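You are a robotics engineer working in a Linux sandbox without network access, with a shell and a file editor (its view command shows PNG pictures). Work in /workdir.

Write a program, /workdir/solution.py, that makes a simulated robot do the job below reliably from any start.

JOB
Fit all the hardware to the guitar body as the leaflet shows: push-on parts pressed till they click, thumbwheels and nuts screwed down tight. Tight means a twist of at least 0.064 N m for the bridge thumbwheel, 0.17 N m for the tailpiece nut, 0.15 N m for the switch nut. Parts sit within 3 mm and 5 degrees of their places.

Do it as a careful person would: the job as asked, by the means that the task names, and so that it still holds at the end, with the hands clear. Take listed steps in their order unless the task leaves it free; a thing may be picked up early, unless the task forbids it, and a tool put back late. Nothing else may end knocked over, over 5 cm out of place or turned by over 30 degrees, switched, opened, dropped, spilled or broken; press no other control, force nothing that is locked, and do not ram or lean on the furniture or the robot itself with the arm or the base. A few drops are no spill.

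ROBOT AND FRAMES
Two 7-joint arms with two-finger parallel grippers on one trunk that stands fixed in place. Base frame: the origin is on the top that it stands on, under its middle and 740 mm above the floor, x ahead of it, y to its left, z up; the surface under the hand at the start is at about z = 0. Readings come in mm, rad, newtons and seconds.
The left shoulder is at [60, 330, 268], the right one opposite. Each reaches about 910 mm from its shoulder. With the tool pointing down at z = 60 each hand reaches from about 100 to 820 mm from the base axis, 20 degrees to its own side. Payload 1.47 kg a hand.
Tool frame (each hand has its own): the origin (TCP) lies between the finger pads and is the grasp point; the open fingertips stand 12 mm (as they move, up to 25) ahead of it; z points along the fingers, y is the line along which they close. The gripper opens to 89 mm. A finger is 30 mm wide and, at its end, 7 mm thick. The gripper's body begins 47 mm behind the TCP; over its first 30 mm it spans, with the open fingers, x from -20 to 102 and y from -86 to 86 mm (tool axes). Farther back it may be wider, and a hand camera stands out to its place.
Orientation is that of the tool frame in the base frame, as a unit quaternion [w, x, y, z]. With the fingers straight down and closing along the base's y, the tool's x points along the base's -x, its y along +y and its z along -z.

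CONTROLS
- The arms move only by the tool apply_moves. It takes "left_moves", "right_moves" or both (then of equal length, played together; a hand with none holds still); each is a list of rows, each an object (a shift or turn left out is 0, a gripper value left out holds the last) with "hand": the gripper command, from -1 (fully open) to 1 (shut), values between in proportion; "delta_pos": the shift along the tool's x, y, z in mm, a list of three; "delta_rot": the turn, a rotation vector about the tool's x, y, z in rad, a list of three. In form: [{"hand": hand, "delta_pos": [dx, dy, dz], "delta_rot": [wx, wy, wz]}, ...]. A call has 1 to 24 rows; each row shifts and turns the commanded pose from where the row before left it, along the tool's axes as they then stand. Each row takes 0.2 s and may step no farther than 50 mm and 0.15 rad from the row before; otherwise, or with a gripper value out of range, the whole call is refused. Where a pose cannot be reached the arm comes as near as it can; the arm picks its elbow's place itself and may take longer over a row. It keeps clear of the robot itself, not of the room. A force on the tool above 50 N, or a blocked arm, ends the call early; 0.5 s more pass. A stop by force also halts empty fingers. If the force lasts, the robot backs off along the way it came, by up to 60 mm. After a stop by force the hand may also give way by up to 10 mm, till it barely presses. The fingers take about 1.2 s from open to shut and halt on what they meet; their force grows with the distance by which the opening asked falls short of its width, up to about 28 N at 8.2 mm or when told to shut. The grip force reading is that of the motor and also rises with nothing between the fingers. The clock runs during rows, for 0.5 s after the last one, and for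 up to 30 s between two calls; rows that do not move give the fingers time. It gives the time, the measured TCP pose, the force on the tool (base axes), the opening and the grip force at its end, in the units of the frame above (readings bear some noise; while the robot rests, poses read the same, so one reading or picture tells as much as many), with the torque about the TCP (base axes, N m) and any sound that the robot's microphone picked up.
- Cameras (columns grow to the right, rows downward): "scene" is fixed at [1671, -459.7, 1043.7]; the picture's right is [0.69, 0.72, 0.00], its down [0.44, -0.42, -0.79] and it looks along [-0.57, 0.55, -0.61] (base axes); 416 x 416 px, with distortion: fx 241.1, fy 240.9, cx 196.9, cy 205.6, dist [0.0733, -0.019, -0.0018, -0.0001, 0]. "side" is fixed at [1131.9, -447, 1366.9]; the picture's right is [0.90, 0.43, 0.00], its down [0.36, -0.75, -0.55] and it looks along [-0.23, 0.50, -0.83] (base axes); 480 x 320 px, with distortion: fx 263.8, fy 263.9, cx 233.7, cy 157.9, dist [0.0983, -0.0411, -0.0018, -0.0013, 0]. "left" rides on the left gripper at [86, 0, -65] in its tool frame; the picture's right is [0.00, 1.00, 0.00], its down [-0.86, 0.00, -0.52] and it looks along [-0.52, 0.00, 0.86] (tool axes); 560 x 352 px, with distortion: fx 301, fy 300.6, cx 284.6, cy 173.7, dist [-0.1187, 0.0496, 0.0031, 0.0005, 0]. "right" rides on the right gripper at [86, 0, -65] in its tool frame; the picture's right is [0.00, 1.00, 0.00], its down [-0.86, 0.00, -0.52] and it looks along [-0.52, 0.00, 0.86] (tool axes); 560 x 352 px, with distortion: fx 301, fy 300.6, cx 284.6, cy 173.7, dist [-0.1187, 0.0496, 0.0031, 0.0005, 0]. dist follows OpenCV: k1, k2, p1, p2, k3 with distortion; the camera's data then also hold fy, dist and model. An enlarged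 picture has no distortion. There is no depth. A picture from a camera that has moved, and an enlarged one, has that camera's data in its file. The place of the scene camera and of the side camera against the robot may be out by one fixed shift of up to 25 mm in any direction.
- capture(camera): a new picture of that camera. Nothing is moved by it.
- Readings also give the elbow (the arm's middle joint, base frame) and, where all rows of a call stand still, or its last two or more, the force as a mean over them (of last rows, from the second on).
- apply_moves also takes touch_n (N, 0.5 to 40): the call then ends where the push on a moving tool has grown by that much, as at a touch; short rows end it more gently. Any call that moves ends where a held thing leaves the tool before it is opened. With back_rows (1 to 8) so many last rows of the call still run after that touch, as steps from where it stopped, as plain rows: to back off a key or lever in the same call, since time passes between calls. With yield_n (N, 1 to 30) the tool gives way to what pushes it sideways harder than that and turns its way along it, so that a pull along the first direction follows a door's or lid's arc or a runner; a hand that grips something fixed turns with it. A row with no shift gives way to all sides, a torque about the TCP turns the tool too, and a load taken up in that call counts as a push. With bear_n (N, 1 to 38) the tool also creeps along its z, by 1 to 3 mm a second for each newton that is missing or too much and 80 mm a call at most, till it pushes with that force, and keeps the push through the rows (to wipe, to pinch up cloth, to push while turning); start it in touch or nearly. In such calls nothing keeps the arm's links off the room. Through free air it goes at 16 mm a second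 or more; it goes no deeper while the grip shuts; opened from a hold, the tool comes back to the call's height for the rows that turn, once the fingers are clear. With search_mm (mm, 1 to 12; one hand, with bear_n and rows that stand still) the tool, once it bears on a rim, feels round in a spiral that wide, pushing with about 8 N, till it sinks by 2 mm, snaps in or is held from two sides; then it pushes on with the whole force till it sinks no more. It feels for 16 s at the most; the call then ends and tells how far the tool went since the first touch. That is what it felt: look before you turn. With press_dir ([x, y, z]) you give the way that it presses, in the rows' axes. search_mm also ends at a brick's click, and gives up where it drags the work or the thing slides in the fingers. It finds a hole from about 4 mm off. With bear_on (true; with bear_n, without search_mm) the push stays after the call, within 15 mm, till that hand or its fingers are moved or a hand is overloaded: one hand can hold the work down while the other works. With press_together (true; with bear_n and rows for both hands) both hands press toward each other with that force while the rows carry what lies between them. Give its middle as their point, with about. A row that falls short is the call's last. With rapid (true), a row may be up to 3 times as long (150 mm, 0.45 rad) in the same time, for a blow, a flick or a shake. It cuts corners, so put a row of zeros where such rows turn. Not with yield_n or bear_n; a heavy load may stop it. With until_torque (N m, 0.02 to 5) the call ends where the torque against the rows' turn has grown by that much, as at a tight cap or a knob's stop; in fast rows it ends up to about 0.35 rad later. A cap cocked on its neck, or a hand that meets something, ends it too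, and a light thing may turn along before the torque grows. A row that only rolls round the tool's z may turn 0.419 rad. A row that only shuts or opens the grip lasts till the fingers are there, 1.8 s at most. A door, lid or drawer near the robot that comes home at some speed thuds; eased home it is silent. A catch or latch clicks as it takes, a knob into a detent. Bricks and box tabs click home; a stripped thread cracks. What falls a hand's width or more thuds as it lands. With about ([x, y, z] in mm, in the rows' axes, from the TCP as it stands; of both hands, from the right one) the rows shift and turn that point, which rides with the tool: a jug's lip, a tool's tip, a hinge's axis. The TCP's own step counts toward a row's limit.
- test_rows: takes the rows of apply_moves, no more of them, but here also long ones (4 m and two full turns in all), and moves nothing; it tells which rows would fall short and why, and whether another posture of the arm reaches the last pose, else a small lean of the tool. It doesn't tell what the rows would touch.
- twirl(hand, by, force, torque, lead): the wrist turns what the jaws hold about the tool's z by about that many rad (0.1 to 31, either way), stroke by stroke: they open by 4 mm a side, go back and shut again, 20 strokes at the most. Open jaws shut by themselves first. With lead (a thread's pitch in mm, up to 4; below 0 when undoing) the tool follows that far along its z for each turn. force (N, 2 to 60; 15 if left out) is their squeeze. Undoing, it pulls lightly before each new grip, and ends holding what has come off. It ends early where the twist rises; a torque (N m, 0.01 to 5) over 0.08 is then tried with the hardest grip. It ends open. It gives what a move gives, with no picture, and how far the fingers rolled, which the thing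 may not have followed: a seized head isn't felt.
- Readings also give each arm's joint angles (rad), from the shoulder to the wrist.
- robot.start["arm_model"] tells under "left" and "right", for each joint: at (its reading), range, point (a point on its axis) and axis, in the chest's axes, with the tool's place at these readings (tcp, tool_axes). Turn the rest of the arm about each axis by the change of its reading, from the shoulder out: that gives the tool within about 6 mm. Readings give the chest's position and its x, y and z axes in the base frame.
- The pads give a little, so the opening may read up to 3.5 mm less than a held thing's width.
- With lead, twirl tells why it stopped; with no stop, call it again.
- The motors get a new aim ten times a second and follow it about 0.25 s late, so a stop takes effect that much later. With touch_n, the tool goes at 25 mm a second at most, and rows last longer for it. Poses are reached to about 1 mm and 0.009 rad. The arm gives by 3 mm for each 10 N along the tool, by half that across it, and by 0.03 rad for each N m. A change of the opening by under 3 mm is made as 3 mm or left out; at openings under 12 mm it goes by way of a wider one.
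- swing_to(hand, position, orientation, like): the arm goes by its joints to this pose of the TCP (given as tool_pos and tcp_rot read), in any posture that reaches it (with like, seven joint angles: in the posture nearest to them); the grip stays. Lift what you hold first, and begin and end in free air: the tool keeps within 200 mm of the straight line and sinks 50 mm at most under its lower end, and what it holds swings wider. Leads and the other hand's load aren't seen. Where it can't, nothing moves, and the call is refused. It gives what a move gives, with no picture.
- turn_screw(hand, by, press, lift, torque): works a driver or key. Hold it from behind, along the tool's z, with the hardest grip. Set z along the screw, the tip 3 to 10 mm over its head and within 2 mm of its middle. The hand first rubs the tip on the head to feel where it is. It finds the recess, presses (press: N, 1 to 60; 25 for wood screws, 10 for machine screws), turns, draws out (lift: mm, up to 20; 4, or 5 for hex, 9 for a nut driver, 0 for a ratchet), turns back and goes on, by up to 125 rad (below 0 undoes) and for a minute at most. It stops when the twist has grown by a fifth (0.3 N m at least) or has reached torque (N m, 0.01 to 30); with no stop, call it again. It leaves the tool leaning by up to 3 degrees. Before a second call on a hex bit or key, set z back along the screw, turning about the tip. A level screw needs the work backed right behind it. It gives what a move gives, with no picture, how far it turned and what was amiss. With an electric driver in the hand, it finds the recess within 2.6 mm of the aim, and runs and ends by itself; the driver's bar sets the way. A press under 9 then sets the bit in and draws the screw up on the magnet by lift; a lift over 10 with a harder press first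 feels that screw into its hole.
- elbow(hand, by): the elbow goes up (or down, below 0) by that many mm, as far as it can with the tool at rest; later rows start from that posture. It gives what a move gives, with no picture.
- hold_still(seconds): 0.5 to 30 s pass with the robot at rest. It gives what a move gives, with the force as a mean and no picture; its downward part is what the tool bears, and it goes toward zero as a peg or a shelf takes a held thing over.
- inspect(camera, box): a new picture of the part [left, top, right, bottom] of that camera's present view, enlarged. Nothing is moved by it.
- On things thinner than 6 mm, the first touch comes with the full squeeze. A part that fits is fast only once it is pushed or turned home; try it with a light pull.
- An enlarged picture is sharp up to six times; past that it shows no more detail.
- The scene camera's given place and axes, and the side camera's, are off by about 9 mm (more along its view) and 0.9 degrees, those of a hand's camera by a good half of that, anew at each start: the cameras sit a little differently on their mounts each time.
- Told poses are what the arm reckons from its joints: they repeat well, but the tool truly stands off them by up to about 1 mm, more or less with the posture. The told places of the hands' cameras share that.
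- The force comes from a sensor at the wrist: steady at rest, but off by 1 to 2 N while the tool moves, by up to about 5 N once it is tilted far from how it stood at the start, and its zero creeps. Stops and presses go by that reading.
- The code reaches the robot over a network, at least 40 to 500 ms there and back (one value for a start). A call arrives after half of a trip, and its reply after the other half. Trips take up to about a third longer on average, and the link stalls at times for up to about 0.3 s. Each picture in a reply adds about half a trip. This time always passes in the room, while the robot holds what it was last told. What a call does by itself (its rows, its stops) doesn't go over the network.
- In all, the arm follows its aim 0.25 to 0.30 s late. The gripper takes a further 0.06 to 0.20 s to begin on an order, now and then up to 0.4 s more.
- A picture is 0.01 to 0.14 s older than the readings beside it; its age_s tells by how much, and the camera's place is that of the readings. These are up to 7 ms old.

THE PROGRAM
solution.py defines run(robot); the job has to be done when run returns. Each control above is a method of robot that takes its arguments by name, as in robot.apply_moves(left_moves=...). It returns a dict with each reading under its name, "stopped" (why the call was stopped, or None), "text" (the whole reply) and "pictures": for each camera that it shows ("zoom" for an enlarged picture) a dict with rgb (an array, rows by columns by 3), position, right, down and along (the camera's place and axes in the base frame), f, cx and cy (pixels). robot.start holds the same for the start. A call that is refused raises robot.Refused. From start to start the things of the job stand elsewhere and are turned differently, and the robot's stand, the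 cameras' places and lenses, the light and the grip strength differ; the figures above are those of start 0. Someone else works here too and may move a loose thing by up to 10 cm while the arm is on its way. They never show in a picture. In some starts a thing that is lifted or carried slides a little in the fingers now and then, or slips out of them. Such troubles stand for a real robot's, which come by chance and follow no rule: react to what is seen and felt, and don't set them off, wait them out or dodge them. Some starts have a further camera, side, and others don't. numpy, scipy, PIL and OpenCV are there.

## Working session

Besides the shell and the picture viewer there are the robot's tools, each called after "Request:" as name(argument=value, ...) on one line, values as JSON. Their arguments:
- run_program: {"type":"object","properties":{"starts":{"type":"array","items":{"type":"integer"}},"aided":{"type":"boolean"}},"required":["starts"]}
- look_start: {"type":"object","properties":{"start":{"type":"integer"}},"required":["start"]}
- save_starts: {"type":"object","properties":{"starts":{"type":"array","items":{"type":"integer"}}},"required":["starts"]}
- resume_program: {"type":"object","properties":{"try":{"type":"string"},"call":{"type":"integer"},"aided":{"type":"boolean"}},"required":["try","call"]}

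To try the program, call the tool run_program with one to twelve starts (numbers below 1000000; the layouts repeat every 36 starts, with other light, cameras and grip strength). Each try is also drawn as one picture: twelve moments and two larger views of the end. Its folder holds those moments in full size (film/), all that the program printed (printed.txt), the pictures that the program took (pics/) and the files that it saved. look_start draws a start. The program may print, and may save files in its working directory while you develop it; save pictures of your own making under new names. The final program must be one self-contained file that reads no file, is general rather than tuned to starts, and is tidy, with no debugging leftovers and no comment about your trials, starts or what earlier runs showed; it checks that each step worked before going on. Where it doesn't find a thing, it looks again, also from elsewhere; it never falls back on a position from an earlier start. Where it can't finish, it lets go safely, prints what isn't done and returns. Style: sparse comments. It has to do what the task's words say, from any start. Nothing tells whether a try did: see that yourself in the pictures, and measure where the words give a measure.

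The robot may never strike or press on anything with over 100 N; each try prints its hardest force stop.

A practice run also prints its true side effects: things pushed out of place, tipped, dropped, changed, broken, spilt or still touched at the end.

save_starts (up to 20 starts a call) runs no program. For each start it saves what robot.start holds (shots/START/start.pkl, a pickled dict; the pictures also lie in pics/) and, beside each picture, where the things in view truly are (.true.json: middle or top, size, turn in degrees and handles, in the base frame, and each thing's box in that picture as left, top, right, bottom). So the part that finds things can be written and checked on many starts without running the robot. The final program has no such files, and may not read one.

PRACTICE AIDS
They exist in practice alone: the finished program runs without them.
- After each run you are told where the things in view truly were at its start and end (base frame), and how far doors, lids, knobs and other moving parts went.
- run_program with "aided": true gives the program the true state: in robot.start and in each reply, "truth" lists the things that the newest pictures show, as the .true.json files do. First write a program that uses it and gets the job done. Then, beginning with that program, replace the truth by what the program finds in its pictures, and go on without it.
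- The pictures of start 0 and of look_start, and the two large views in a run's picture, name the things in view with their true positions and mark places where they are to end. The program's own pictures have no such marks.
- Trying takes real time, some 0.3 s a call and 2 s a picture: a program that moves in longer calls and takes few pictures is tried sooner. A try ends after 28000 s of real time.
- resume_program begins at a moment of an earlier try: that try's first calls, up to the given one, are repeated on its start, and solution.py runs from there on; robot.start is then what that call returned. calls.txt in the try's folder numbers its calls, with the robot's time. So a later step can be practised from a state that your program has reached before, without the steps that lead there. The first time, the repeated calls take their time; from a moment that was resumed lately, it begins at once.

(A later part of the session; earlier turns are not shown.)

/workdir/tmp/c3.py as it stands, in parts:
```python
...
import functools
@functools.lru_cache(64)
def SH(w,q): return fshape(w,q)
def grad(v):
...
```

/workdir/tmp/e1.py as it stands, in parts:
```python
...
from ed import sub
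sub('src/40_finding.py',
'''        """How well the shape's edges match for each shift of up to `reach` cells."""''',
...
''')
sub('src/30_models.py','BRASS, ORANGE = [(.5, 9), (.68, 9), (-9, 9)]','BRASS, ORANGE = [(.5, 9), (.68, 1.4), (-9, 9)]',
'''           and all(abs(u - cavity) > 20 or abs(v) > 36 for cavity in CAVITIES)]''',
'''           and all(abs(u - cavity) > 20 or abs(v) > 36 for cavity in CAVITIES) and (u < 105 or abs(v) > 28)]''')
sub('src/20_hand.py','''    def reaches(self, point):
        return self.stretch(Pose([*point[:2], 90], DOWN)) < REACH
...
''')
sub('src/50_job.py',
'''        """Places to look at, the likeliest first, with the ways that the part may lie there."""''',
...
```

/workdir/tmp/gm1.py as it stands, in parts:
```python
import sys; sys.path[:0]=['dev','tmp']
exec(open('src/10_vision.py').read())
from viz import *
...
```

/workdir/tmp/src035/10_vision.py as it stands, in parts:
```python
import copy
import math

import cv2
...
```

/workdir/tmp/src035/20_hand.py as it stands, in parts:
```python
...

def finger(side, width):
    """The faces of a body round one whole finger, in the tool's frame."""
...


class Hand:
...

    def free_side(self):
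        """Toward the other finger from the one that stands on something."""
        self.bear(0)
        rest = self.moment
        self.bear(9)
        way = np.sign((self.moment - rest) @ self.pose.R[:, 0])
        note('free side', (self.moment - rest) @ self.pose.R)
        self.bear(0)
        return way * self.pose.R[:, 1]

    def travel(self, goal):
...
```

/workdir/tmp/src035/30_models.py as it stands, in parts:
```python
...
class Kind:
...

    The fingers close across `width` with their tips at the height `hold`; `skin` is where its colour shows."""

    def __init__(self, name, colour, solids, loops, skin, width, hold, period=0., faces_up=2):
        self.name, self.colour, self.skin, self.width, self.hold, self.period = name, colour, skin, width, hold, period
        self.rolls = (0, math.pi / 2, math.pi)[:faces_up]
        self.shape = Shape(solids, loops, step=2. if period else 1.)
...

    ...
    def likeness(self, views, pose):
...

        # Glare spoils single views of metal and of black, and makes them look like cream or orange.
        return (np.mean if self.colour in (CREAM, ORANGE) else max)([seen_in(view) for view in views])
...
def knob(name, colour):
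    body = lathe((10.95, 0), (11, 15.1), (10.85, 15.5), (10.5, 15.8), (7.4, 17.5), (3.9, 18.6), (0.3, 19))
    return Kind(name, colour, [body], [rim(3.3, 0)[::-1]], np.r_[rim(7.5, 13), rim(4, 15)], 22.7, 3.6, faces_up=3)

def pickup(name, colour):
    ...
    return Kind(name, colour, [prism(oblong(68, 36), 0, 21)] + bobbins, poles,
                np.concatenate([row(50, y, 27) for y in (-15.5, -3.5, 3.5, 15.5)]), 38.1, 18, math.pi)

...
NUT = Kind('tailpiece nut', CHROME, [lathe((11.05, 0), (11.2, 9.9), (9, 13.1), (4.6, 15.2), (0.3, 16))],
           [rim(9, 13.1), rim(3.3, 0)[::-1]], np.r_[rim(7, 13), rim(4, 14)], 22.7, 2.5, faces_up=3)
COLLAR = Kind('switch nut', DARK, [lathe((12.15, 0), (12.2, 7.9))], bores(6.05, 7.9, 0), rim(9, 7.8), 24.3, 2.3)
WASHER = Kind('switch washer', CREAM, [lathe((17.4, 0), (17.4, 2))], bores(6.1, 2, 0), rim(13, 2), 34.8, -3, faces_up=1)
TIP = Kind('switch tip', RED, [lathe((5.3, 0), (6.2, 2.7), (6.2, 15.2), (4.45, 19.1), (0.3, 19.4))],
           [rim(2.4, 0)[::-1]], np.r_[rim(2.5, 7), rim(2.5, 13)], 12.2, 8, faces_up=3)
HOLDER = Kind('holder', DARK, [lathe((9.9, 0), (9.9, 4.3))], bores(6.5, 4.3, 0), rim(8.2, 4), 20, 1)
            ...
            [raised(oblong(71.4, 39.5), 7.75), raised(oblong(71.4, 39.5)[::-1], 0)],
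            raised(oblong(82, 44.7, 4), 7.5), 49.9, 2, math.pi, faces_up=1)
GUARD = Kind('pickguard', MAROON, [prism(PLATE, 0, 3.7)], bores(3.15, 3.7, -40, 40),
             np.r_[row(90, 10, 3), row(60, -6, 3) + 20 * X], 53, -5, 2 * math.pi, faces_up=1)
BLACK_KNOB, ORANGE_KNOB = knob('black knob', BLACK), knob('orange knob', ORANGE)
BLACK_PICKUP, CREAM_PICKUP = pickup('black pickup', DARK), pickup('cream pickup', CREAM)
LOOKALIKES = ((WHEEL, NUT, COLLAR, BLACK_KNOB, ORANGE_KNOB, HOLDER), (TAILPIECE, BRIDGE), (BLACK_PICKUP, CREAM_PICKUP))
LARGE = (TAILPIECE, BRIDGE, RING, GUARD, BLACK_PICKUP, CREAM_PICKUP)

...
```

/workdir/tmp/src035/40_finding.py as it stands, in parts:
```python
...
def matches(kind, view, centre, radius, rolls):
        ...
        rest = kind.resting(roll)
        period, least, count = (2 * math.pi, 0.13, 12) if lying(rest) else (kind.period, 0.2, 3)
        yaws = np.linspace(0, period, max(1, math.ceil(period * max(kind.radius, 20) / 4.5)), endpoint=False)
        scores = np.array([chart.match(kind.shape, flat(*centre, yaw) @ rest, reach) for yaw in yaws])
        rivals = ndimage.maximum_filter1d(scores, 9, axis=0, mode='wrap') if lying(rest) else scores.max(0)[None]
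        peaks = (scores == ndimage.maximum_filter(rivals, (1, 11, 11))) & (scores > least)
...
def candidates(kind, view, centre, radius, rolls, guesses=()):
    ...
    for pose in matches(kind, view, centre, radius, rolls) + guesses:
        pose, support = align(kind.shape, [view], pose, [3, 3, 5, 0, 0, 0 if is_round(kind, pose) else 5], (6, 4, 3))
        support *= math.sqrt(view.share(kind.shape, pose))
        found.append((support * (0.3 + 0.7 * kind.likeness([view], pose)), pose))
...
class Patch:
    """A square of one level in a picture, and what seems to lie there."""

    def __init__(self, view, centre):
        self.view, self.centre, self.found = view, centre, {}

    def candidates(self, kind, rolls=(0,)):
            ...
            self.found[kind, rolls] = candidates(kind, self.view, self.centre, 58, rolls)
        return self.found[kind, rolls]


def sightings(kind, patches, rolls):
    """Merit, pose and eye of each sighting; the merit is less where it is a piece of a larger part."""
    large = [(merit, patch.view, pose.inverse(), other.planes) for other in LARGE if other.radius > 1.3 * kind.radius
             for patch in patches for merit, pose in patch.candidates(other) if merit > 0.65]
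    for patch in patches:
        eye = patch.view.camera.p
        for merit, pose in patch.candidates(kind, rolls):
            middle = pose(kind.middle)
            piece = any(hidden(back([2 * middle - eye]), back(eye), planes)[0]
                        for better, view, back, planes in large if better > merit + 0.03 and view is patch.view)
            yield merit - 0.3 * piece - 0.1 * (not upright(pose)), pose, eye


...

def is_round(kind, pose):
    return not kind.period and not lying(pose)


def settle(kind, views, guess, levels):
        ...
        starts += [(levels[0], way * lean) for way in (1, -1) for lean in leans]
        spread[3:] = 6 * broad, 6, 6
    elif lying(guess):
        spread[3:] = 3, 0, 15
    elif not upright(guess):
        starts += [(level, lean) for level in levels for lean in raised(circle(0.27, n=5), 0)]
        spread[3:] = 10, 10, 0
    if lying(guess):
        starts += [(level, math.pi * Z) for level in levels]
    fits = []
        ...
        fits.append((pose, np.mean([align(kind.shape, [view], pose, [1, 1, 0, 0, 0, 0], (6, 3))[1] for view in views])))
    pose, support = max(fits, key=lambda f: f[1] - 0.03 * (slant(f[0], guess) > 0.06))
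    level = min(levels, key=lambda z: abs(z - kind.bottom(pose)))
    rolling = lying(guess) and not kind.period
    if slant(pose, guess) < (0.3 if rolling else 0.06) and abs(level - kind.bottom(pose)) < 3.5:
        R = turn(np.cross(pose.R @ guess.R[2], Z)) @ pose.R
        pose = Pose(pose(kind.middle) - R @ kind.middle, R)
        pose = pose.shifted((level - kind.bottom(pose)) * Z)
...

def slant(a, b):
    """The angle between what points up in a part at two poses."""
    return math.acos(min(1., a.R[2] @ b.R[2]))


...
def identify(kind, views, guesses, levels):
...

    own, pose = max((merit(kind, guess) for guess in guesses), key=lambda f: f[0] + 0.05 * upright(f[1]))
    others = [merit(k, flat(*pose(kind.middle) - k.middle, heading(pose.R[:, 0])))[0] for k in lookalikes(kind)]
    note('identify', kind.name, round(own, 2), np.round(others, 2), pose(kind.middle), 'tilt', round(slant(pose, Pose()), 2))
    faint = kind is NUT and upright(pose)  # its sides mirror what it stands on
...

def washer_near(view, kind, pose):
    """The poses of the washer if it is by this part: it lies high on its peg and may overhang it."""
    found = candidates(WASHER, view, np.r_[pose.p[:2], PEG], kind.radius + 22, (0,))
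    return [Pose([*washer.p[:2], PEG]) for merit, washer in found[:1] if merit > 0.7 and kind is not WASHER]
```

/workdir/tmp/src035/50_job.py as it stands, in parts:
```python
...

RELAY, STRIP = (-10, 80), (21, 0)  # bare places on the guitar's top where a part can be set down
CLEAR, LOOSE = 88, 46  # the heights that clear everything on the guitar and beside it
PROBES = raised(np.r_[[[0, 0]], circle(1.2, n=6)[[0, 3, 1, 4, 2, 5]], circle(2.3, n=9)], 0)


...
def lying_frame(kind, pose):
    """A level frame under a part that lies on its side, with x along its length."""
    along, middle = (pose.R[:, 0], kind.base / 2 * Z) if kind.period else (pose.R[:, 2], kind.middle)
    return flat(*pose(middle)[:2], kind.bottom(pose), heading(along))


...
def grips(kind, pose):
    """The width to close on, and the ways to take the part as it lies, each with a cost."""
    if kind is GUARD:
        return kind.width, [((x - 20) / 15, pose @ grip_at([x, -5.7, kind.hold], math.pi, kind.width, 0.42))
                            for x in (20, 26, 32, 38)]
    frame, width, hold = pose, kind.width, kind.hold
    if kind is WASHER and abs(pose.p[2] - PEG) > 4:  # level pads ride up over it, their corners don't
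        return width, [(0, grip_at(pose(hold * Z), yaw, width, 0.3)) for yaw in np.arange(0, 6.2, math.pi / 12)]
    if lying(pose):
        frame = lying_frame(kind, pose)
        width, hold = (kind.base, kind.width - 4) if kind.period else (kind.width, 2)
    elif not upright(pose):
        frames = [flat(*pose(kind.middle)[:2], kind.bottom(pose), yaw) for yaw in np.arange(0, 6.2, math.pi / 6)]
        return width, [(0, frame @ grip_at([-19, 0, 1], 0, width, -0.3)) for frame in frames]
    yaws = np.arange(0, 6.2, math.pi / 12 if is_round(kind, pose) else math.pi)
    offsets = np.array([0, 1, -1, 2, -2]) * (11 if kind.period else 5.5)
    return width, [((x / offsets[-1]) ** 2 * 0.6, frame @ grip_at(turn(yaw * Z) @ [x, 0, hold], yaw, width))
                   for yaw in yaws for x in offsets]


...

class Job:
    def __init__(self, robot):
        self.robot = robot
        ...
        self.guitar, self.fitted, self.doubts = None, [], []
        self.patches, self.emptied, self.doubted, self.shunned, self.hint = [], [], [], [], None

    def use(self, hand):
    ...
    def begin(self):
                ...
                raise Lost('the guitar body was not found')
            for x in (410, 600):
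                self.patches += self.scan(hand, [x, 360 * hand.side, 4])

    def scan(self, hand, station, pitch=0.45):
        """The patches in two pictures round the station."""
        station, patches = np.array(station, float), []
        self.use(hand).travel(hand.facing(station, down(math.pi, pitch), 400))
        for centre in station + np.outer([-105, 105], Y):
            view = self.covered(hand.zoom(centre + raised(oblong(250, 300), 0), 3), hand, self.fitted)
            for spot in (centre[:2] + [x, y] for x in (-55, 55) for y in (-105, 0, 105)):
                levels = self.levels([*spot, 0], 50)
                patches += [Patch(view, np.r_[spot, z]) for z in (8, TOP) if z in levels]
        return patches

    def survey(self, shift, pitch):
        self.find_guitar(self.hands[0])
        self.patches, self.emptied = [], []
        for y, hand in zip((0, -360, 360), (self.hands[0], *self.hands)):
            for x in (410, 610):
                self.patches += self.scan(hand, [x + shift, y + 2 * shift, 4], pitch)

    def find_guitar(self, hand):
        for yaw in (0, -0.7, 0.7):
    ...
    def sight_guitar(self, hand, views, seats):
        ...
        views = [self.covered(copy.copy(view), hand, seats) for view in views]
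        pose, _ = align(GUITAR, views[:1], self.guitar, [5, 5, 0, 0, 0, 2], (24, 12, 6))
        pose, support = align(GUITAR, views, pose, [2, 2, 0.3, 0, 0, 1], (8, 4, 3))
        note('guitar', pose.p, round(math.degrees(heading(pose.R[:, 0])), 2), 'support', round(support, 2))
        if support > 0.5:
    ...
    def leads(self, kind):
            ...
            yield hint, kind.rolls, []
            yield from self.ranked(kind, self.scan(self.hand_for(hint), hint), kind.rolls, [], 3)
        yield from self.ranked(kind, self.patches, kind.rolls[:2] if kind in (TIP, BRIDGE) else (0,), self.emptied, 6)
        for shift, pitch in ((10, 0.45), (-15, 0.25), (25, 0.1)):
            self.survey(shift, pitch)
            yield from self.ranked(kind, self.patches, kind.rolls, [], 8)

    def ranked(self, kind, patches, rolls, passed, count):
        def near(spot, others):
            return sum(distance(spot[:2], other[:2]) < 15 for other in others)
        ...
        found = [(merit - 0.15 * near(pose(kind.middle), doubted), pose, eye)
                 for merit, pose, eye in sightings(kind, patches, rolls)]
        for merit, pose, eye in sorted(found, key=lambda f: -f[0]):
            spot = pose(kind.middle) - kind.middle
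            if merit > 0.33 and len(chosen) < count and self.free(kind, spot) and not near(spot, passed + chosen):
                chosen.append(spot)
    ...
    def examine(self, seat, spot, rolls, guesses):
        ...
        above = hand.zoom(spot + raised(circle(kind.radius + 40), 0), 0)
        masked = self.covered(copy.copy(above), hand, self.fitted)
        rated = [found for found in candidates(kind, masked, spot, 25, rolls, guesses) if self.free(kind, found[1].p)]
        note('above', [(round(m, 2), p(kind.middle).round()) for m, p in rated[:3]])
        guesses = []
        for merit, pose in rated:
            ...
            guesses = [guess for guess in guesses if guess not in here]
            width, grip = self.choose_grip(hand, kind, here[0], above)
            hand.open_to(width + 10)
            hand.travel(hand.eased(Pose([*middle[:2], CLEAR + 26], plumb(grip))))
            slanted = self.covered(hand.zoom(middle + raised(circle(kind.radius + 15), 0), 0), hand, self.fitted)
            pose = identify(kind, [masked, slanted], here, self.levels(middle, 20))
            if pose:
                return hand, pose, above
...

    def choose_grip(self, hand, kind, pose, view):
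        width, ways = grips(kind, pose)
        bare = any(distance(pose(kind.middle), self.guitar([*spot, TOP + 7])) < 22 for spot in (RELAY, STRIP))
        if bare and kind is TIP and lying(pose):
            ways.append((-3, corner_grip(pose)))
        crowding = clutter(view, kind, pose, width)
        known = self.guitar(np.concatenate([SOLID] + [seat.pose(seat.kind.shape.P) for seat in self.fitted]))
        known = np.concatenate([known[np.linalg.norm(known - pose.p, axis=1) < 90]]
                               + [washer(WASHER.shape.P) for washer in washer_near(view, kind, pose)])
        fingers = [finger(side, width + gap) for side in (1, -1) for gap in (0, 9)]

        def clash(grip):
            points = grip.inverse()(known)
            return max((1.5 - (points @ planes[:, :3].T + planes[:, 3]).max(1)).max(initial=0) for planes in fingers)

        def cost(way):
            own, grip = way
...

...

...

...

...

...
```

View /workdir/tmp/a.png

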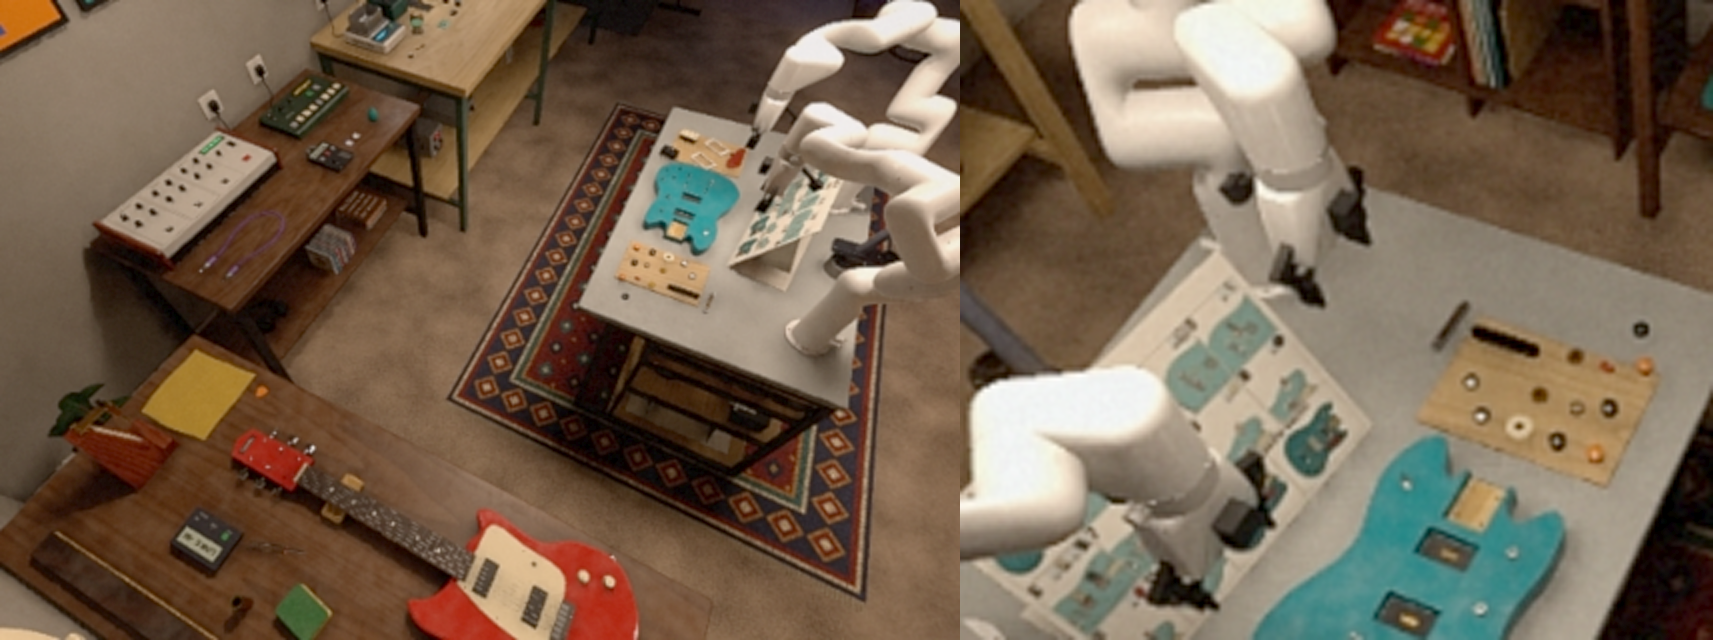

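```bash
cd /workdir && cat ed.py && python3 - <<'E'
from ed import sub
# ---- models
sub('src/30_models.py',
'''    The fingers close across `width` with their tips at the height `hold`; `skin` is where its colour shows."""

    def __init__(self, name, colour, solids, loops, skin, width, hold, period=0., faces_up=2):''',
'''    The fingers close across `width` with their tips at the height `hold`; `skin` is where its colour shows.
    It is looked for rolled about its x by up to `roll` degrees."""

    def __init__(self, name, colour, solids, loops, skin, width, hold, period=0., roll=90):''',
"self.rolls = (0, math.pi / 2, math.pi)[:faces_up]", "self.rolls = tuple(np.radians(range(0, roll + 1, 30)))",
"22.7, 3.6, faces_up=3)", "22.7, 3.6, roll=180)",
"38.1, 18, math.pi)", "38.1, 18, math.pi, 180)",
"22.7, 2.5, faces_up=3)", "22.7, 2.5, roll=180)",
"34.8, -3, faces_up=1)", "34.8, -3, roll=60)",
"12.2, 8, faces_up=3)", "12.2, 8, roll=180)",
"49.9, 2, math.pi, faces_up=1)", "49.9, 2, math.pi, 30)",
"2 * math.pi, faces_up=1)", "2 * math.pi, 30)",
'''        # Glare spoils single views''', '''        if self.colour is CHROME and pose.R[2, 2] < 0:  # its flat underside mirrors whatever is above
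            return 1.
        # Glare spoils single views''',
"BLACK_PICKUP, CREAM_PICKUP = pickup('black pickup', DARK), pickup('cream pickup', CREAM)",
"BLACK_PICKUP, CREAM_PICKUP = PICKUPS = pickup('black pickup', DARK), pickup('cream pickup', CREAM)",
"(TAILPIECE, BRIDGE), (BLACK_PICKUP, CREAM_PICKUP))", "(TAILPIECE, BRIDGE), PICKUPS)",
"LARGE = (TAILPIECE, BRIDGE, RING, GUARD, BLACK_PICKUP, CREAM_PICKUP)", "LARGE = (TAILPIECE, BRIDGE, RING, GUARD, *PICKUPS)")
# ---- finding
sub('src/40_finding.py',
'''        period, least, count = (2 * math.pi, 0.13, 12) if lying(rest) else (kind.period, 0.2, 3)''',
'''        period, least, count = (2 * math.pi, 0.13, 8) if tilted(rest) else (kind.period, 0.2, 3)''',
"if lying(rest) else scores.max(0)[None]", "if tilted(rest) else scores.max(0)[None]",
'''        pose, support = align(kind.shape, [view], pose, [3, 3, 5, 0, 0, 0 if is_round(kind, pose) else 5], (6, 4, 3))
''',
'''        spread = [3, 3, 5, 8 * tilted(pose), 0, 5 * (tilted(pose) or kind.period > 0)]
        pose, support = align(kind.shape, [view], pose, spread, (6, 4, 3), turn(heading(pose.R[:, 0]) * Z))
''',
'''    """A square of one level in a picture, and what seems to lie there."""

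    def __init__(self, view, centre):
        self.view, self.centre, self.found = view, centre, {}
''',
'''    """A square of one level in a picture, and what seems to lie there; `first` is the first picture from that place."""

    def __init__(self, view, first, centre):
        self.view, self.first, self.centre, self.found = view, first, centre, {}
''',
'''        return self.found[kind, rolls]

''',
'''        return self.found[kind, rolls]

    def arrivals(self, kind):
        """Where edges of about the part's extent have come since the first picture, and how many, from 0 to 1."""
        if self.view is self.first:
            return []
        now, then = (Chart(view, self.centre, 60 + 2 * kind.radius, self.centre[2] + kind.height / 2)
                     for view in (self.view, self.first))
        old = cv2.dilate(np.where(now.seen & then.seen, then.edges, 1), np.ones((5, 5)))
        cells = kind.radius / Chart.CELL
        new = cv2.GaussianBlur((now.edges - old - 0.15).clip(0), (0, 0), 0.8 * cells) * cells
        peaks = (new == ndimage.maximum_filter(new, 9)) & (new > 0.15) & (np.abs(now.grid - self.centre).max(2) < 60)
        return [(min(1., amount), flat(*at - kind.middle)) for amount, at in zip(new[peaks], now.grid[peaks])]

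''',
'''    """Merit, pose and eye of each sighting; the merit is less where it is a piece of a larger part."""''',
'''    """Merit, pose and eye of each sighting: less merit for a piece of a larger part, more for a thing that is new."""''',
'''        eye = patch.view.camera.p
        for merit, pose in patch.candidates(kind, rolls):
            middle = pose(kind.middle)
''',
'''        eye, arrivals = patch.view.camera.p, patch.arrivals(kind)
        for merit, pose in patch.candidates(kind, rolls) + [(0.4, pose) for _, pose in arrivals]:
            middle = pose(kind.middle)
            new = max((amount for amount, at in arrivals if distance(at.p[:2], middle[:2]) < kind.radius), default=0)
''',
"yield merit - 0.3 * piece - 0.1 * (not upright(pose)), pose, eye", "yield merit + 0.5 * new - 0.3 * piece - 0.1 * (not upright(pose)), pose, eye",
'''def is_round(kind, pose):
    return not kind.period and not lying(pose)
''', '''def tilted(pose):
    return abs(pose.R[2, 2]) < 0.99
''',
'''        spread[3:] = 6 * broad, 6, 6
    elif lying(guess):
        spread[3:] = 3, 0, 15
    elif not upright(guess):
        starts += [(level, lean) for level in levels for lean in raised(circle(0.27, n=5), 0)]
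        spread[3:] = 10, 10, 0
    if lying(guess):
''',
'''        spread[3:] = 6 * (broad or tilted(guess)), 6, 6
    elif guess.R[2, 2] < 0.99:
        spread[3:] = 12, 12, 15
    if lying(guess):
''',
'''    pose, support = max(fits, key=lambda f: f[1] - 0.03 * (slant(f[0], guess) > 0.06))
    level = min(levels, key=lambda z: abs(z - kind.bottom(pose)))
    rolling = lying(guess) and not kind.period
    if slant(pose, guess) < (0.3 if rolling else 0.06) and abs(level - kind.bottom(pose)) < 3.5:
        R = turn(np.cross(pose.R @ guess.R[2], Z)) @ pose.R
''',
'''    pose, support = max(fits, key=lambda f: f[1] - 0.03 * (np.linalg.norm(lean_of(f[0])) > 0.06))
    level = min(levels, key=lambda z: abs(z - kind.bottom(pose)))
    if np.linalg.norm(lean_of(pose)) < (0.06 if kind.period else 0.15) and abs(level - kind.bottom(pose)) < 3.5:
        R = turn(-lean_of(pose)) @ pose.R
''',
'''def slant(a, b):
    """The angle between what points up in a part at two poses."""
    return math.acos(min(1., a.R[2] @ b.R[2]))
''',
'''def lean_of(pose):
    """The turn by which a part is off resting squarely on its foot, its side or its head."""
    axis = pose.R[:, 2]
    square = unit(axis * [1, 1, 0]) if abs(axis[2]) < 0.7 else np.sign(axis[2]) * Z
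    return np.cross(square, axis)
''',
'''key=lambda f: f[0] + 0.05 * upright(f[1]))''', '''key=lambda f: f[0] + 0.05 * (f[1].R[2, 2] > 0.99))''',
"round(slant(pose, Pose()), 2))", "round(math.acos(np.clip(pose.R[2, 2], -1, 1)), 2))")
E
sed -n '/^def settle/,/^def alike/p' src/40_finding.py
```

```text
def sub(p,*pairs):
    s=open('/workdir/'+p).read()
    for a,b in zip(pairs[::2],pairs[1::2]):
        assert s.count(a)==1,(s.count(a),a)
        s=s.replace(a,b)
    open('/workdir/'+p,'w').write(s)
def settle(kind, views, guess, levels):
    """The best fit in two views, for a guess from the first, whatever the part lies or leans on."""
    core = kind.base / 2 * Z
    eye, middle, axes = views[0].camera.p, guess(core), turn(heading(guess.R[:, 0]) * Z)
    starts, spread = [(level, np.zeros(3)) for level in levels], [3, 3, 2, 0, 0, 0]
    if kind.period:
        broad = kind.width > 30
        leans = [0.06 * i * Y for i in range(1, 6)] + [0.18 * X] * broad
        starts += [(levels[0], way * lean) for way in (1, -1) for lean in leans]
        spread[3:] = 6 * (broad or tilted(guess)), 6, 6
    elif guess.R[2, 2] < 0.99:
        spread[3:] = 12, 12, 15
    if lying(guess):
        starts += [(level, math.pi * Z) for level in levels]
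    fits = []
    for level, spin in starts:
        R = turn(axes @ spin) @ guess.R
        z = level - ((kind.points - core) @ R[2]).min()
        at = eye + (middle - eye) * (z - eye[2]) / (middle - eye)[2]
        pose, _ = align(kind.shape, views, Pose(at - R @ core, R), spread, axes=axes)
        # The arm errs a little differently at each view.
        fits.append((pose, np.mean([align(kind.shape, [view], pose, [1, 1, 0, 0, 0, 0], (6, 3))[1] for view in views])))
    pose, support = max(fits, key=lambda f: f[1] - 0.03 * (np.linalg.norm(lean_of(f[0])) > 0.06))
    level = min(levels, key=lambda z: abs(z - kind.bottom(pose)))
    if np.linalg.norm(lean_of(pose)) < (0.06 if kind.period else 0.15) and abs(level - kind.bottom(pose)) < 3.5:
        R = turn(-lean_of(pose)) @ pose.R
        pose = Pose(pose(kind.middle) - R @ kind.middle, R)
        pose = pose.shifted((level - kind.bottom(pose)) * Z)
        pose, _ = align(kind.shape, views[1:], pose, [3, 3, 0, 0, 0, spread[5]])
    return pose, support


def lean_of(pose):
    """The turn by which a part is off resting squarely on its foot, its side or its head."""
    axis = pose.R[:, 2]
    square = unit(axis * [1, 1, 0]) if abs(axis[2]) < 0.7 else np.sign(axis[2]) * Z
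    return np.cross(square, axis)


def alike(a, b):
```

```bash
cd /workdir && python3 - <<'E'
from ed import sub
sub('src/40_finding.py',
'''def lean_of(pose):
    """The turn by which a part is off resting squarely on its foot, its side or its head."""
    axis = pose.R[:, 2]
    square = unit(axis * [1, 1, 0]) if abs(axis[2]) < 0.7 else np.sign(axis[2]) * Z
    return np.cross(square, axis)
''','''def lean_of(kind, pose):
    """The turn by which a part is off resting squarely on its foot, its side or its head."""
    up = pose.R[2]
    return np.cross(Z, pose.R @ unit(up * (Z if abs(up[2]) > 0.7 else Y if kind.period else X + Y)))
''',
'''np.linalg.norm(lean_of(f[0])) > 0.06))
    level = min(levels, key=lambda z: abs(z - kind.bottom(pose)))
    if np.linalg.norm(lean_of(pose)) < (0.06 if kind.period else 0.15) and abs(level - kind.bottom(pose)) < 3.5:
        R = turn(-lean_of(pose)) @ pose.R
''','''np.linalg.norm(lean_of(kind, f[0])) > 0.06))
    level, lean = min(levels, key=lambda z: abs(z - kind.bottom(pose))), lean_of(kind, pose)
    if np.linalg.norm(lean) < (0.06 if kind.period else 0.15) and abs(level - kind.bottom(pose)) < 3.5:
        R = turn(-lean) @ pose.R
''',
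'''def washer_near(view, kind, pose):
    """The poses of the washer if it is by this part: it lies high on its peg and may overhang it."""
    found = candidates(WASHER, view, np.r_[pose.p[:2], PEG], kind.radius + 22, (0,))
''','''def washer_near(view, kind, point):
    """The poses of the washer if it is by a part at this point: it lies high on its peg and may overhang it."""
    found = candidates(WASHER, view, np.r_[point[:2], PEG], kind.radius + 22, (0,))
''')

sub('src/20_hand.py',
'''    def free_side(self):
        """Toward the other finger from the one that stands on something."""
        self.bear(0)
        rest = self.moment
        self.bear(9)
        way = np.sign((self.moment - rest) @ self.pose.R[:, 0])
        note('free side', (self.moment - rest) @ self.pose.R)
        self.bear(0)
        return way * self.pose.R[:, 1]
''','''    def contact(self):
        """Where a fingertip stands on something, from the moment that a push gives."""
        self.bear(0)
        force, moment, tip = self.force, self.moment, self.pose.R[:, 2] * tip_depth(self.width)
        point = self.pose.p + tip
        self.bear(8)
        force, moment = self.force - force, 1000 * (self.moment - moment)
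        self.bear(0)
        point += np.cross(Z, moment - np.cross(tip, force)) / max(force[2], 3)
        note('contact', point, self.pose.inverse()(point), force)
        return point
''')

sub('src/50_job.py',
'''RELAY, STRIP = (-10, 80), (21, 0)''', '''STATIONS = [(x, y) for y in (-360, 0, 360) for x in (410, 600)]
RELAY, STRIP = (-10, 80), (21, 0)''',
'''    along, middle = (pose.R[:, 0], kind.base / 2 * Z) if kind.period else (pose.R[:, 2], kind.middle)
    return flat(*pose(middle)[:2], kind.bottom(pose), heading(along))
''','''    along, middle = (pose.R[:, 0], kind.base / 2 * Z) if kind.period else (pose.R[:, 2], kind.middle)
    return flat(*pose(middle)[:2], kind.bottom(pose), heading(along))
''',
'''    """The width to close on, and the ways to take the part as it lies, each with a cost."""
    if kind is GUARD:
        return kind.width, [((x - 20) / 15, pose @ grip_at([x, -5.7, kind.hold], math.pi, kind.width, 0.42))
                            for x in (20, 26, 32, 38)]
    frame, width, hold = pose, kind.width, kind.hold
    if kind is WASHER and abs(pose.p[2] - PEG) > 4:  # level pads ride up over it, their corners don't
        return width, [(0, grip_at(pose(hold * Z), yaw, width, 0.3)) for yaw in np.arange(0, 6.2, math.pi / 12)]
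    if lying(pose):
        frame = lying_frame(kind, pose)
        width, hold = (kind.base, kind.width - 4) if kind.period else (kind.width, 2)
    elif not upright(pose):
        frames = [flat(*pose(kind.middle)[:2], kind.bottom(pose), yaw) for yaw in np.arange(0, 6.2, math.pi / 6)]
        return width, [(0, frame @ grip_at([-19, 0, 1], 0, width, -0.3)) for frame in frames]
    yaws = np.arange(0, 6.2, math.pi / 12 if is_round(kind, pose) else math.pi)
    offsets = np.array([0, 1, -1, 2, -2]) * (11 if kind.period else 5.5)
    return width, [((x / offsets[-1]) ** 2 * 0.6, frame @ grip_at(turn(yaw * Z) @ [x, 0, hold], yaw, width))
                   for yaw in yaws for x in offsets]
''','''    """The width to close on, how far the fingers may stop short, and the ways to take the part, each with a cost."""
    frame, width, hold, spare = pose, kind.width, kind.hold, 3.5 + max(0, -kind.hold)
    yaws, step = (0, math.pi) if kind.period or lying(pose) else AROUND, 11 if kind.period else 5.5
    if kind is GUARD:
        ways = [(x, math.pi, 0.42) for x in (20, 26, 32, 38)] + [(x, 0, 0.42) for x in (29, 35)]
        return width, spare, [((x - 20) / 15, pose @ grip_at([x, -5.7, hold], yaw, width, pitch)) for x, yaw, pitch in ways]
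    if kind is WASHER and upright(pose) and abs(pose.p[2] - PEG) > 4:  # level pads ride up over it, their corners don't
        return width, spare, [(0, pose @ grip_at(hold * Z, yaw, width, 0.3)) for yaw in yaws]
    if kind in PICKUPS and not upright(pose):
        frame, width, hold, spare = lying_frame(kind, pose) @ flat(0, 0, 0, math.pi / 2), 69, 8, 8
    elif kind.period and lying(pose):
        frame, width, hold = lying_frame(kind, pose), kind.base, kind.width - 4
    elif lying(pose):
        frame, hold, spare = lying_frame(kind, pose), 2, max(3.5, width / 2 - 4)
    elif not upright(pose):
        frames = [flat(*pose(kind.middle)[:2], kind.bottom(pose), yaw) for yaw in yaws]
        return width, spare, [(0, frame @ grip_at([-19, 0, 1], 0, width, -0.3)) for frame in frames]
    return width, spare, [(0.15 * i * i, frame @ grip_at(turn(yaw * Z) @ [i * step, 0, hold], yaw, width))
                          for yaw in yaws for i in (0, 1, -1, 2, -2)]
''',
'''PROBES = ''', '''AROUND = np.arange(24) * math.pi / 12
PROBES = ''',
'''class Job:
''','''def clash(points, tool, *widths):
    """How deep the points would stand in the fingers at these openings."""
    points = tool.inverse()(points)
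    return max((1.5 - (points @ planes[:, :3].T + planes[:, 3]).max(1)).max(initial=0)
               for planes in (finger(side, width) for side in (1, -1) for width in widths))


class Job:
''',
'''        self.patches, self.emptied, self.doubted, self.shunned, self.hint = [], [], [], [], None
''','''        self.first, self.patches, self.hint = {}, [], None
        self.emptied, self.doubted, self.shunned, self.snags = [], [], [], []
''',
'''            for x in (410, 600):
                self.patches += self.scan(hand, [x, 360 * hand.side, 4])

    def scan(self, hand, station, pitch=0.45):
        """The patches in two pictures round the station."""
        station, patches = np.array(station, float), []
        self.use(hand).travel(hand.facing(station, down(math.pi, pitch), 400))
        for centre in station + np.outer([-105, 105], Y):
            view = self.covered(hand.zoom(centre + raised(oblong(250, 300), 0), 3), hand, self.fitted)
''','''            for station in STATIONS:
                if self.hands[station[1] > 0] is hand:
                    self.patches += self.scan(station) * (station[1] != 0)

    def scan(self, station, shift=0, pitch=0.45):
        """The patches in two pictures round the station."""
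        hand, middle, patches = self.use(self.hands[station[1] > 0]), np.add([*station, 4], [shift, 2 * shift, 0]), []
        hand.travel(hand.facing(middle, down(math.pi, pitch), 400))
        for centre in middle + np.outer([-105, 105], Y):
            view = self.covered(hand.zoom(centre + raised(oblong(250, 300), 0), 3), hand, self.fitted)
            first = self.first.setdefault(tuple(centre), view)
''',
"Patch(view, np.r_[spot, z])", "Patch(view, first, np.r_[spot, z])",
'''    def survey(self, shift, pitch):
        self.find_guitar(self.hands[0])
        self.patches, self.emptied = [], []
        for y, hand in zip((0, -360, 360), (self.hands[0], *self.hands)):
            for x in (410, 610):
                self.patches += self.scan(hand, [x + shift, y + 2 * shift, 4], pitch)

''', '',
'''            yield from self.ranked(kind, self.scan(self.hand_for(hint), hint), kind.rolls, [], 3)
        yield from self.ranked(kind, self.patches, kind.rolls[:2] if kind in (TIP, BRIDGE) else (0,), self.emptied, 6)
        for shift, pitch in ((10, 0.45), (-15, 0.25), (25, 0.1)):
            self.survey(shift, pitch)
            yield from self.ranked(kind, self.patches, kind.rolls, [], 8)

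    def ranked(self, kind, patches, rolls, passed, count):
''','''            for station in sorted(STATIONS, key=lambda station: distance(station, hint[:2]))[:3]:
                yield from self.ranked(kind, self.scan(station), kind.rolls, [], 2, 0.7)
        yield from self.ranked(kind, self.patches, kind.rolls[:4] if kind in (TIP, BRIDGE) else (0,), self.emptied, 6)
        for shift, pitch in ((0, 0.45), (-15, 0.25), (20, 0.1)):
            self.find_guitar(self.hands[0])
            self.patches = [patch for station in STATIONS for patch in self.scan(station, shift, pitch)]
            self.emptied = []
            yield from self.ranked(kind, self.patches, kind.rolls, [], 8)

    def ranked(self, kind, patches, rolls, passed, count, least=0.33):
''',
"in sightings(kind, patches, rolls)]", "in sightings(kind, patches, rolls[::3])]",
"if merit > 0.33 and len(chosen)", "if merit > least and len(chosen)",
'''        masked = self.covered(copy.copy(above), hand, self.fitted)
''','''        masked = self.covered(copy.copy(above), hand, self.fitted)
        overhang = [(washer, WASHER.planes, 1.) for washer in washer_near(above, kind, spot)]
        masked.covers += overhang
''',
'''            width, grip = self.choose_grip(hand, kind, here[0], above)
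            hand.open_to(width + 10)
''','''            grip, width, _ = self.choose_grip(hand, kind, here[0], above)
            hand.open_to(width + 10)
''',
'''            pose = identify(kind, [masked, slanted], here, self.levels(middle, 20))
''','''            slanted.covers += overhang
            pose = identify(kind, [masked, slanted], here[:6], self.levels(middle, 20))
''',
'''    def choose_grip(self, hand, kind, pose, view):
        width, ways = grips(kind, pose)
''','''    def obstacles(self, kind, pose, view):
        """Points of what is known to stand near the part."""
        known = [self.guitar(SOLID)] + [(self.guitar @ seat.pose)(seat.kind.shape.P) for seat in self.fitted]
        known += [washer(WASHER.shape.P) for washer in washer_near(view, kind, pose.p)]
        known = np.concatenate(known + [snag + raised(circle(2.5), 1) for snag in self.snags])
        return known[np.linalg.norm(known - pose.p, axis=1) < 90]

    def choose_grip(self, hand, kind, pose, view):
        width, spare, ways = grips(kind, pose)
''',
'''        crowding = clutter(view, kind, pose, width)
        known = self.guitar(np.concatenate([SOLID] + [seat.pose(seat.kind.shape.P) for seat in self.fitted]))
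        known = np.concatenate([known[np.linalg.norm(known - pose.p, axis=1) < 90]]
                               + [washer(WASHER.shape.P) for washer in washer_near(view, kind, pose)])
        fingers = [finger(side, width + gap) for side in (1, -1) for gap in (0, 9)]

        def clash(grip):
            points = grip.inverse()(known)
            return max((1.5 - (points @ planes[:, :3].T + planes[:, 3]).max(1)).max(initial=0) for planes in fingers)

''','''        crowding, known = clutter(view, kind, pose, width), self.obstacles(kind, pose, view)

''',
'''            obstacles = 0 if bare else crowding(grip) + 2 * clash(grip)
''','''            obstacles = 0 if bare else crowding(grip) + 2 * clash(known, grip, width, width + GAP)
''',
"round(clash(best[1]), 2)", "round(clash(known, best[1], width, width + GAP), 2)",
"        return width, best[1]\n", "        return best[1], width, spare\n",
'''        width, grip = self.choose_grip(hand, kind, pose, view)
        self.hint = pose(kind.middle) - kind.middle
        self.shunned.append(grip)
        hand.open_to(width + 9)
''','''        grip, width, spare = self.choose_grip(hand, kind, pose, view)
        self.hint = pose(kind.middle) - kind.middle
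        self.shunned += [grip, grip @ flat(0, 0, 0, math.pi)]
        if hand.stretch(grip) > REACH + 45:
            raise Trouble(f'the {kind.name} is hard to reach')
        hand.open_to(width + GAP)
''',
'''            if hand.pose.p[2] - grip.p[2] > 3.5 + max(0, -kind.hold):
                self.draw_clear(hand, kind, pose)
''','''            if hand.pose.p[2] - grip.p[2] > spare:
                self.draw_clear(hand, kind, pose, view)
''',
"        self.shunned.pop()\n", "        self.shunned, self.snags = self.shunned[:-2], []\n",
"for washer in washer_near(view, kind, pose):", "for washer in washer_near(view, kind, pose.p):",
'''    def draw_clear(self, hand, kind, pose):
        """Pushes the part away from what a finger stands on, if that finger reaches it from there."""
        if hand.pose.p[2] - tip_depth(hand.width) < pose(kind.points)[:, 2].max() - 2:
            away = hand.free_side()
            hand.go(hand.pose.shifted(17 * away + 0.3 * Z), step=2, touch_n=15)
            self.hint = self.hint + 10 * away
''','''    def draw_clear(self, hand, kind, pose, view):
        """Moves the part away from what a finger stands on: with that finger if it reaches it, else from above."""
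        self.snags.append(hand.contact())
        top = np.r_[pose(kind.middle)[:2], pose(kind.points)[:, 2].max()]
        if self.snags[-1][2] < top[2] - 2:
            away = np.sign((top - self.snags[-1]) @ hand.pose.R[:, 1]) * hand.pose.R[:, 1]
            hand.go(hand.pose.shifted(17 * away + 0.3 * Z), step=2, touch_n=15)
        else:
            known = self.obstacles(kind, pose, view)
            rays = (top - known[known[:, 2] > kind.bottom(pose) + 2]) * [1, 1, 0]
            away = unit((rays / (np.linalg.norm(rays, axis=1, keepdims=True) + 5) ** 5).sum(0))
            tool = min((grip_at(top + turn(yaw * Z) @ [x, y, 0], yaw, 0)
                        for yaw in AROUND for x in (0, 7, -7, 14, -14) for y in (0, 5, -5)),
                       key=lambda tool: clash(known, tool, 0) + hand.strain(tool) + distance(tool.p[:2], top[:2]) / 10)
            hand.rise(CLEAR + 20 - hand.pose.p[2])
            hand.shut()
            hand.glide(Pose([*tool.p[:2], hand.pose.p[2]], tool.R))
            if hand.feel(tool.shifted(-4 * Z), 3):
                hand.bear(5)
                hand.go(hand.pose.shifted(15 * away), step=2)
                note('dragged', away, hand.force)
            hand.rise(CLEAR + 26 - hand.pose.p[2])
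        self.hint = self.hint + 10 * away
''',
'''        if kind.period:
            spot, yaw, roll''','''        if kind.period and abs(held.R[1, 0]) < 0.7:
            spot, yaw, roll''',
'''            rolls = {0: 0, 0.55: 20 if kind is TIP else 0.5, math.pi / 2: 3, 1.8: 4, 2: 4.5}
''','''            rolls = {0: 0, 0.55: 20 if kind is TIP else 0.5, math.pi / 2: 3, 1.8: 4, 2: 4.5}
''',
"for way in (1, -1) for yaw in np.arange(0, 6.2, math.pi / 12)]", "for way in (1, -1) for yaw in AROUND]",
'''        tool = self.guitar @ self.placing(hand, seat) @ hand.held.inverse()
''','''        tool = self.guitar @ self.placing(hand, seat) @ hand.held.inverse()
''',
'''        pose, _ = align(GUITAR, views[:1], self.guitar, [5, 5, 0, 0, 0, 2], (24, 12, 6))
        pose, support = align(GUITAR, views, pose, [2, 2, 0.3, 0, 0, 1], (8, 4, 3))
''','''        moved, _ = align(GUITAR, views[:1], self.guitar, [5, 5, 0, 0, 0, 2], (24, 12, 6))
        pose, support = max((align(GUITAR, views, start, [2, 2, 0.3, 0, 0, 1], (8, 4, 3))
                             for start in (moved, self.guitar)), key=lambda f: f[1])
''',
"self.hint, self.shunned = None, []", "self.hint, self.shunned = None, []",
"CLEAR, LOOSE = 88, 46  # the heights that clear everything on the guitar and beside it\n",
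"CLEAR, LOOSE = 88, 46  # the heights that clear everything on the guitar and beside it\nGAP = 6.5  # how much wider than a part the fingers come down\n")
sub('src/20_hand.py', "def finger(side, width):", "@functools.lru_cache\ndef finger(side, width):")
sub('src/10_vision.py', "import copy\n", "import copy\nimport functools\n")
E
grep -n "def press" -A22 src/50_job.py
```

```text
510:    def press(self, hand, seat, place, proud):
511-        """Pushes the part home with the fingertips, till it clicks if it is one that does."""
512-        kind = seat.kind
513-        gap = {RING: 42, WASHER: 17}.get(kind, 0)
514-        yaws = heading(place.R[:, 0]) + np.arange(0, 6.2, math.pi if kind.period else math.pi / 12)
515-        tool = min((grip_at(place(kind.height * Z), yaw, gap) for yaw in yaws), key=hand.strain)
516-        hand.glide(tool.shifted(max(proud + 15, hand.pose.p[2] - tool.p[2]) * Z))
517-        hand.open_to(gap)
518-        hand.go(tool.shifted((proud + 5) * Z))
519-        if not hand.feel(tool.shifted(-4 * Z)):
520-            return False
521-        for force in (13, 23, 33, 42) if seat.clicks else (9,):
522-            hand.bear(force)
523-            if hand.heard:
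524-                break
525-        note('pressed', force, 'heard', hand.heard, 'proud', round(hand.pose.p[2] - tool.p[2], 1))
526-        hand.bear(0)
527-        return hand.heard or not seat.clicks
528-
529-    def withdraw(self, hand, seat):
530-        hand.rise(max(CLEAR + 26, seat.rests + seat.kind.height + 50) - hand.pose.p[2])
531-
532-    def check(self, hand, seat):
```

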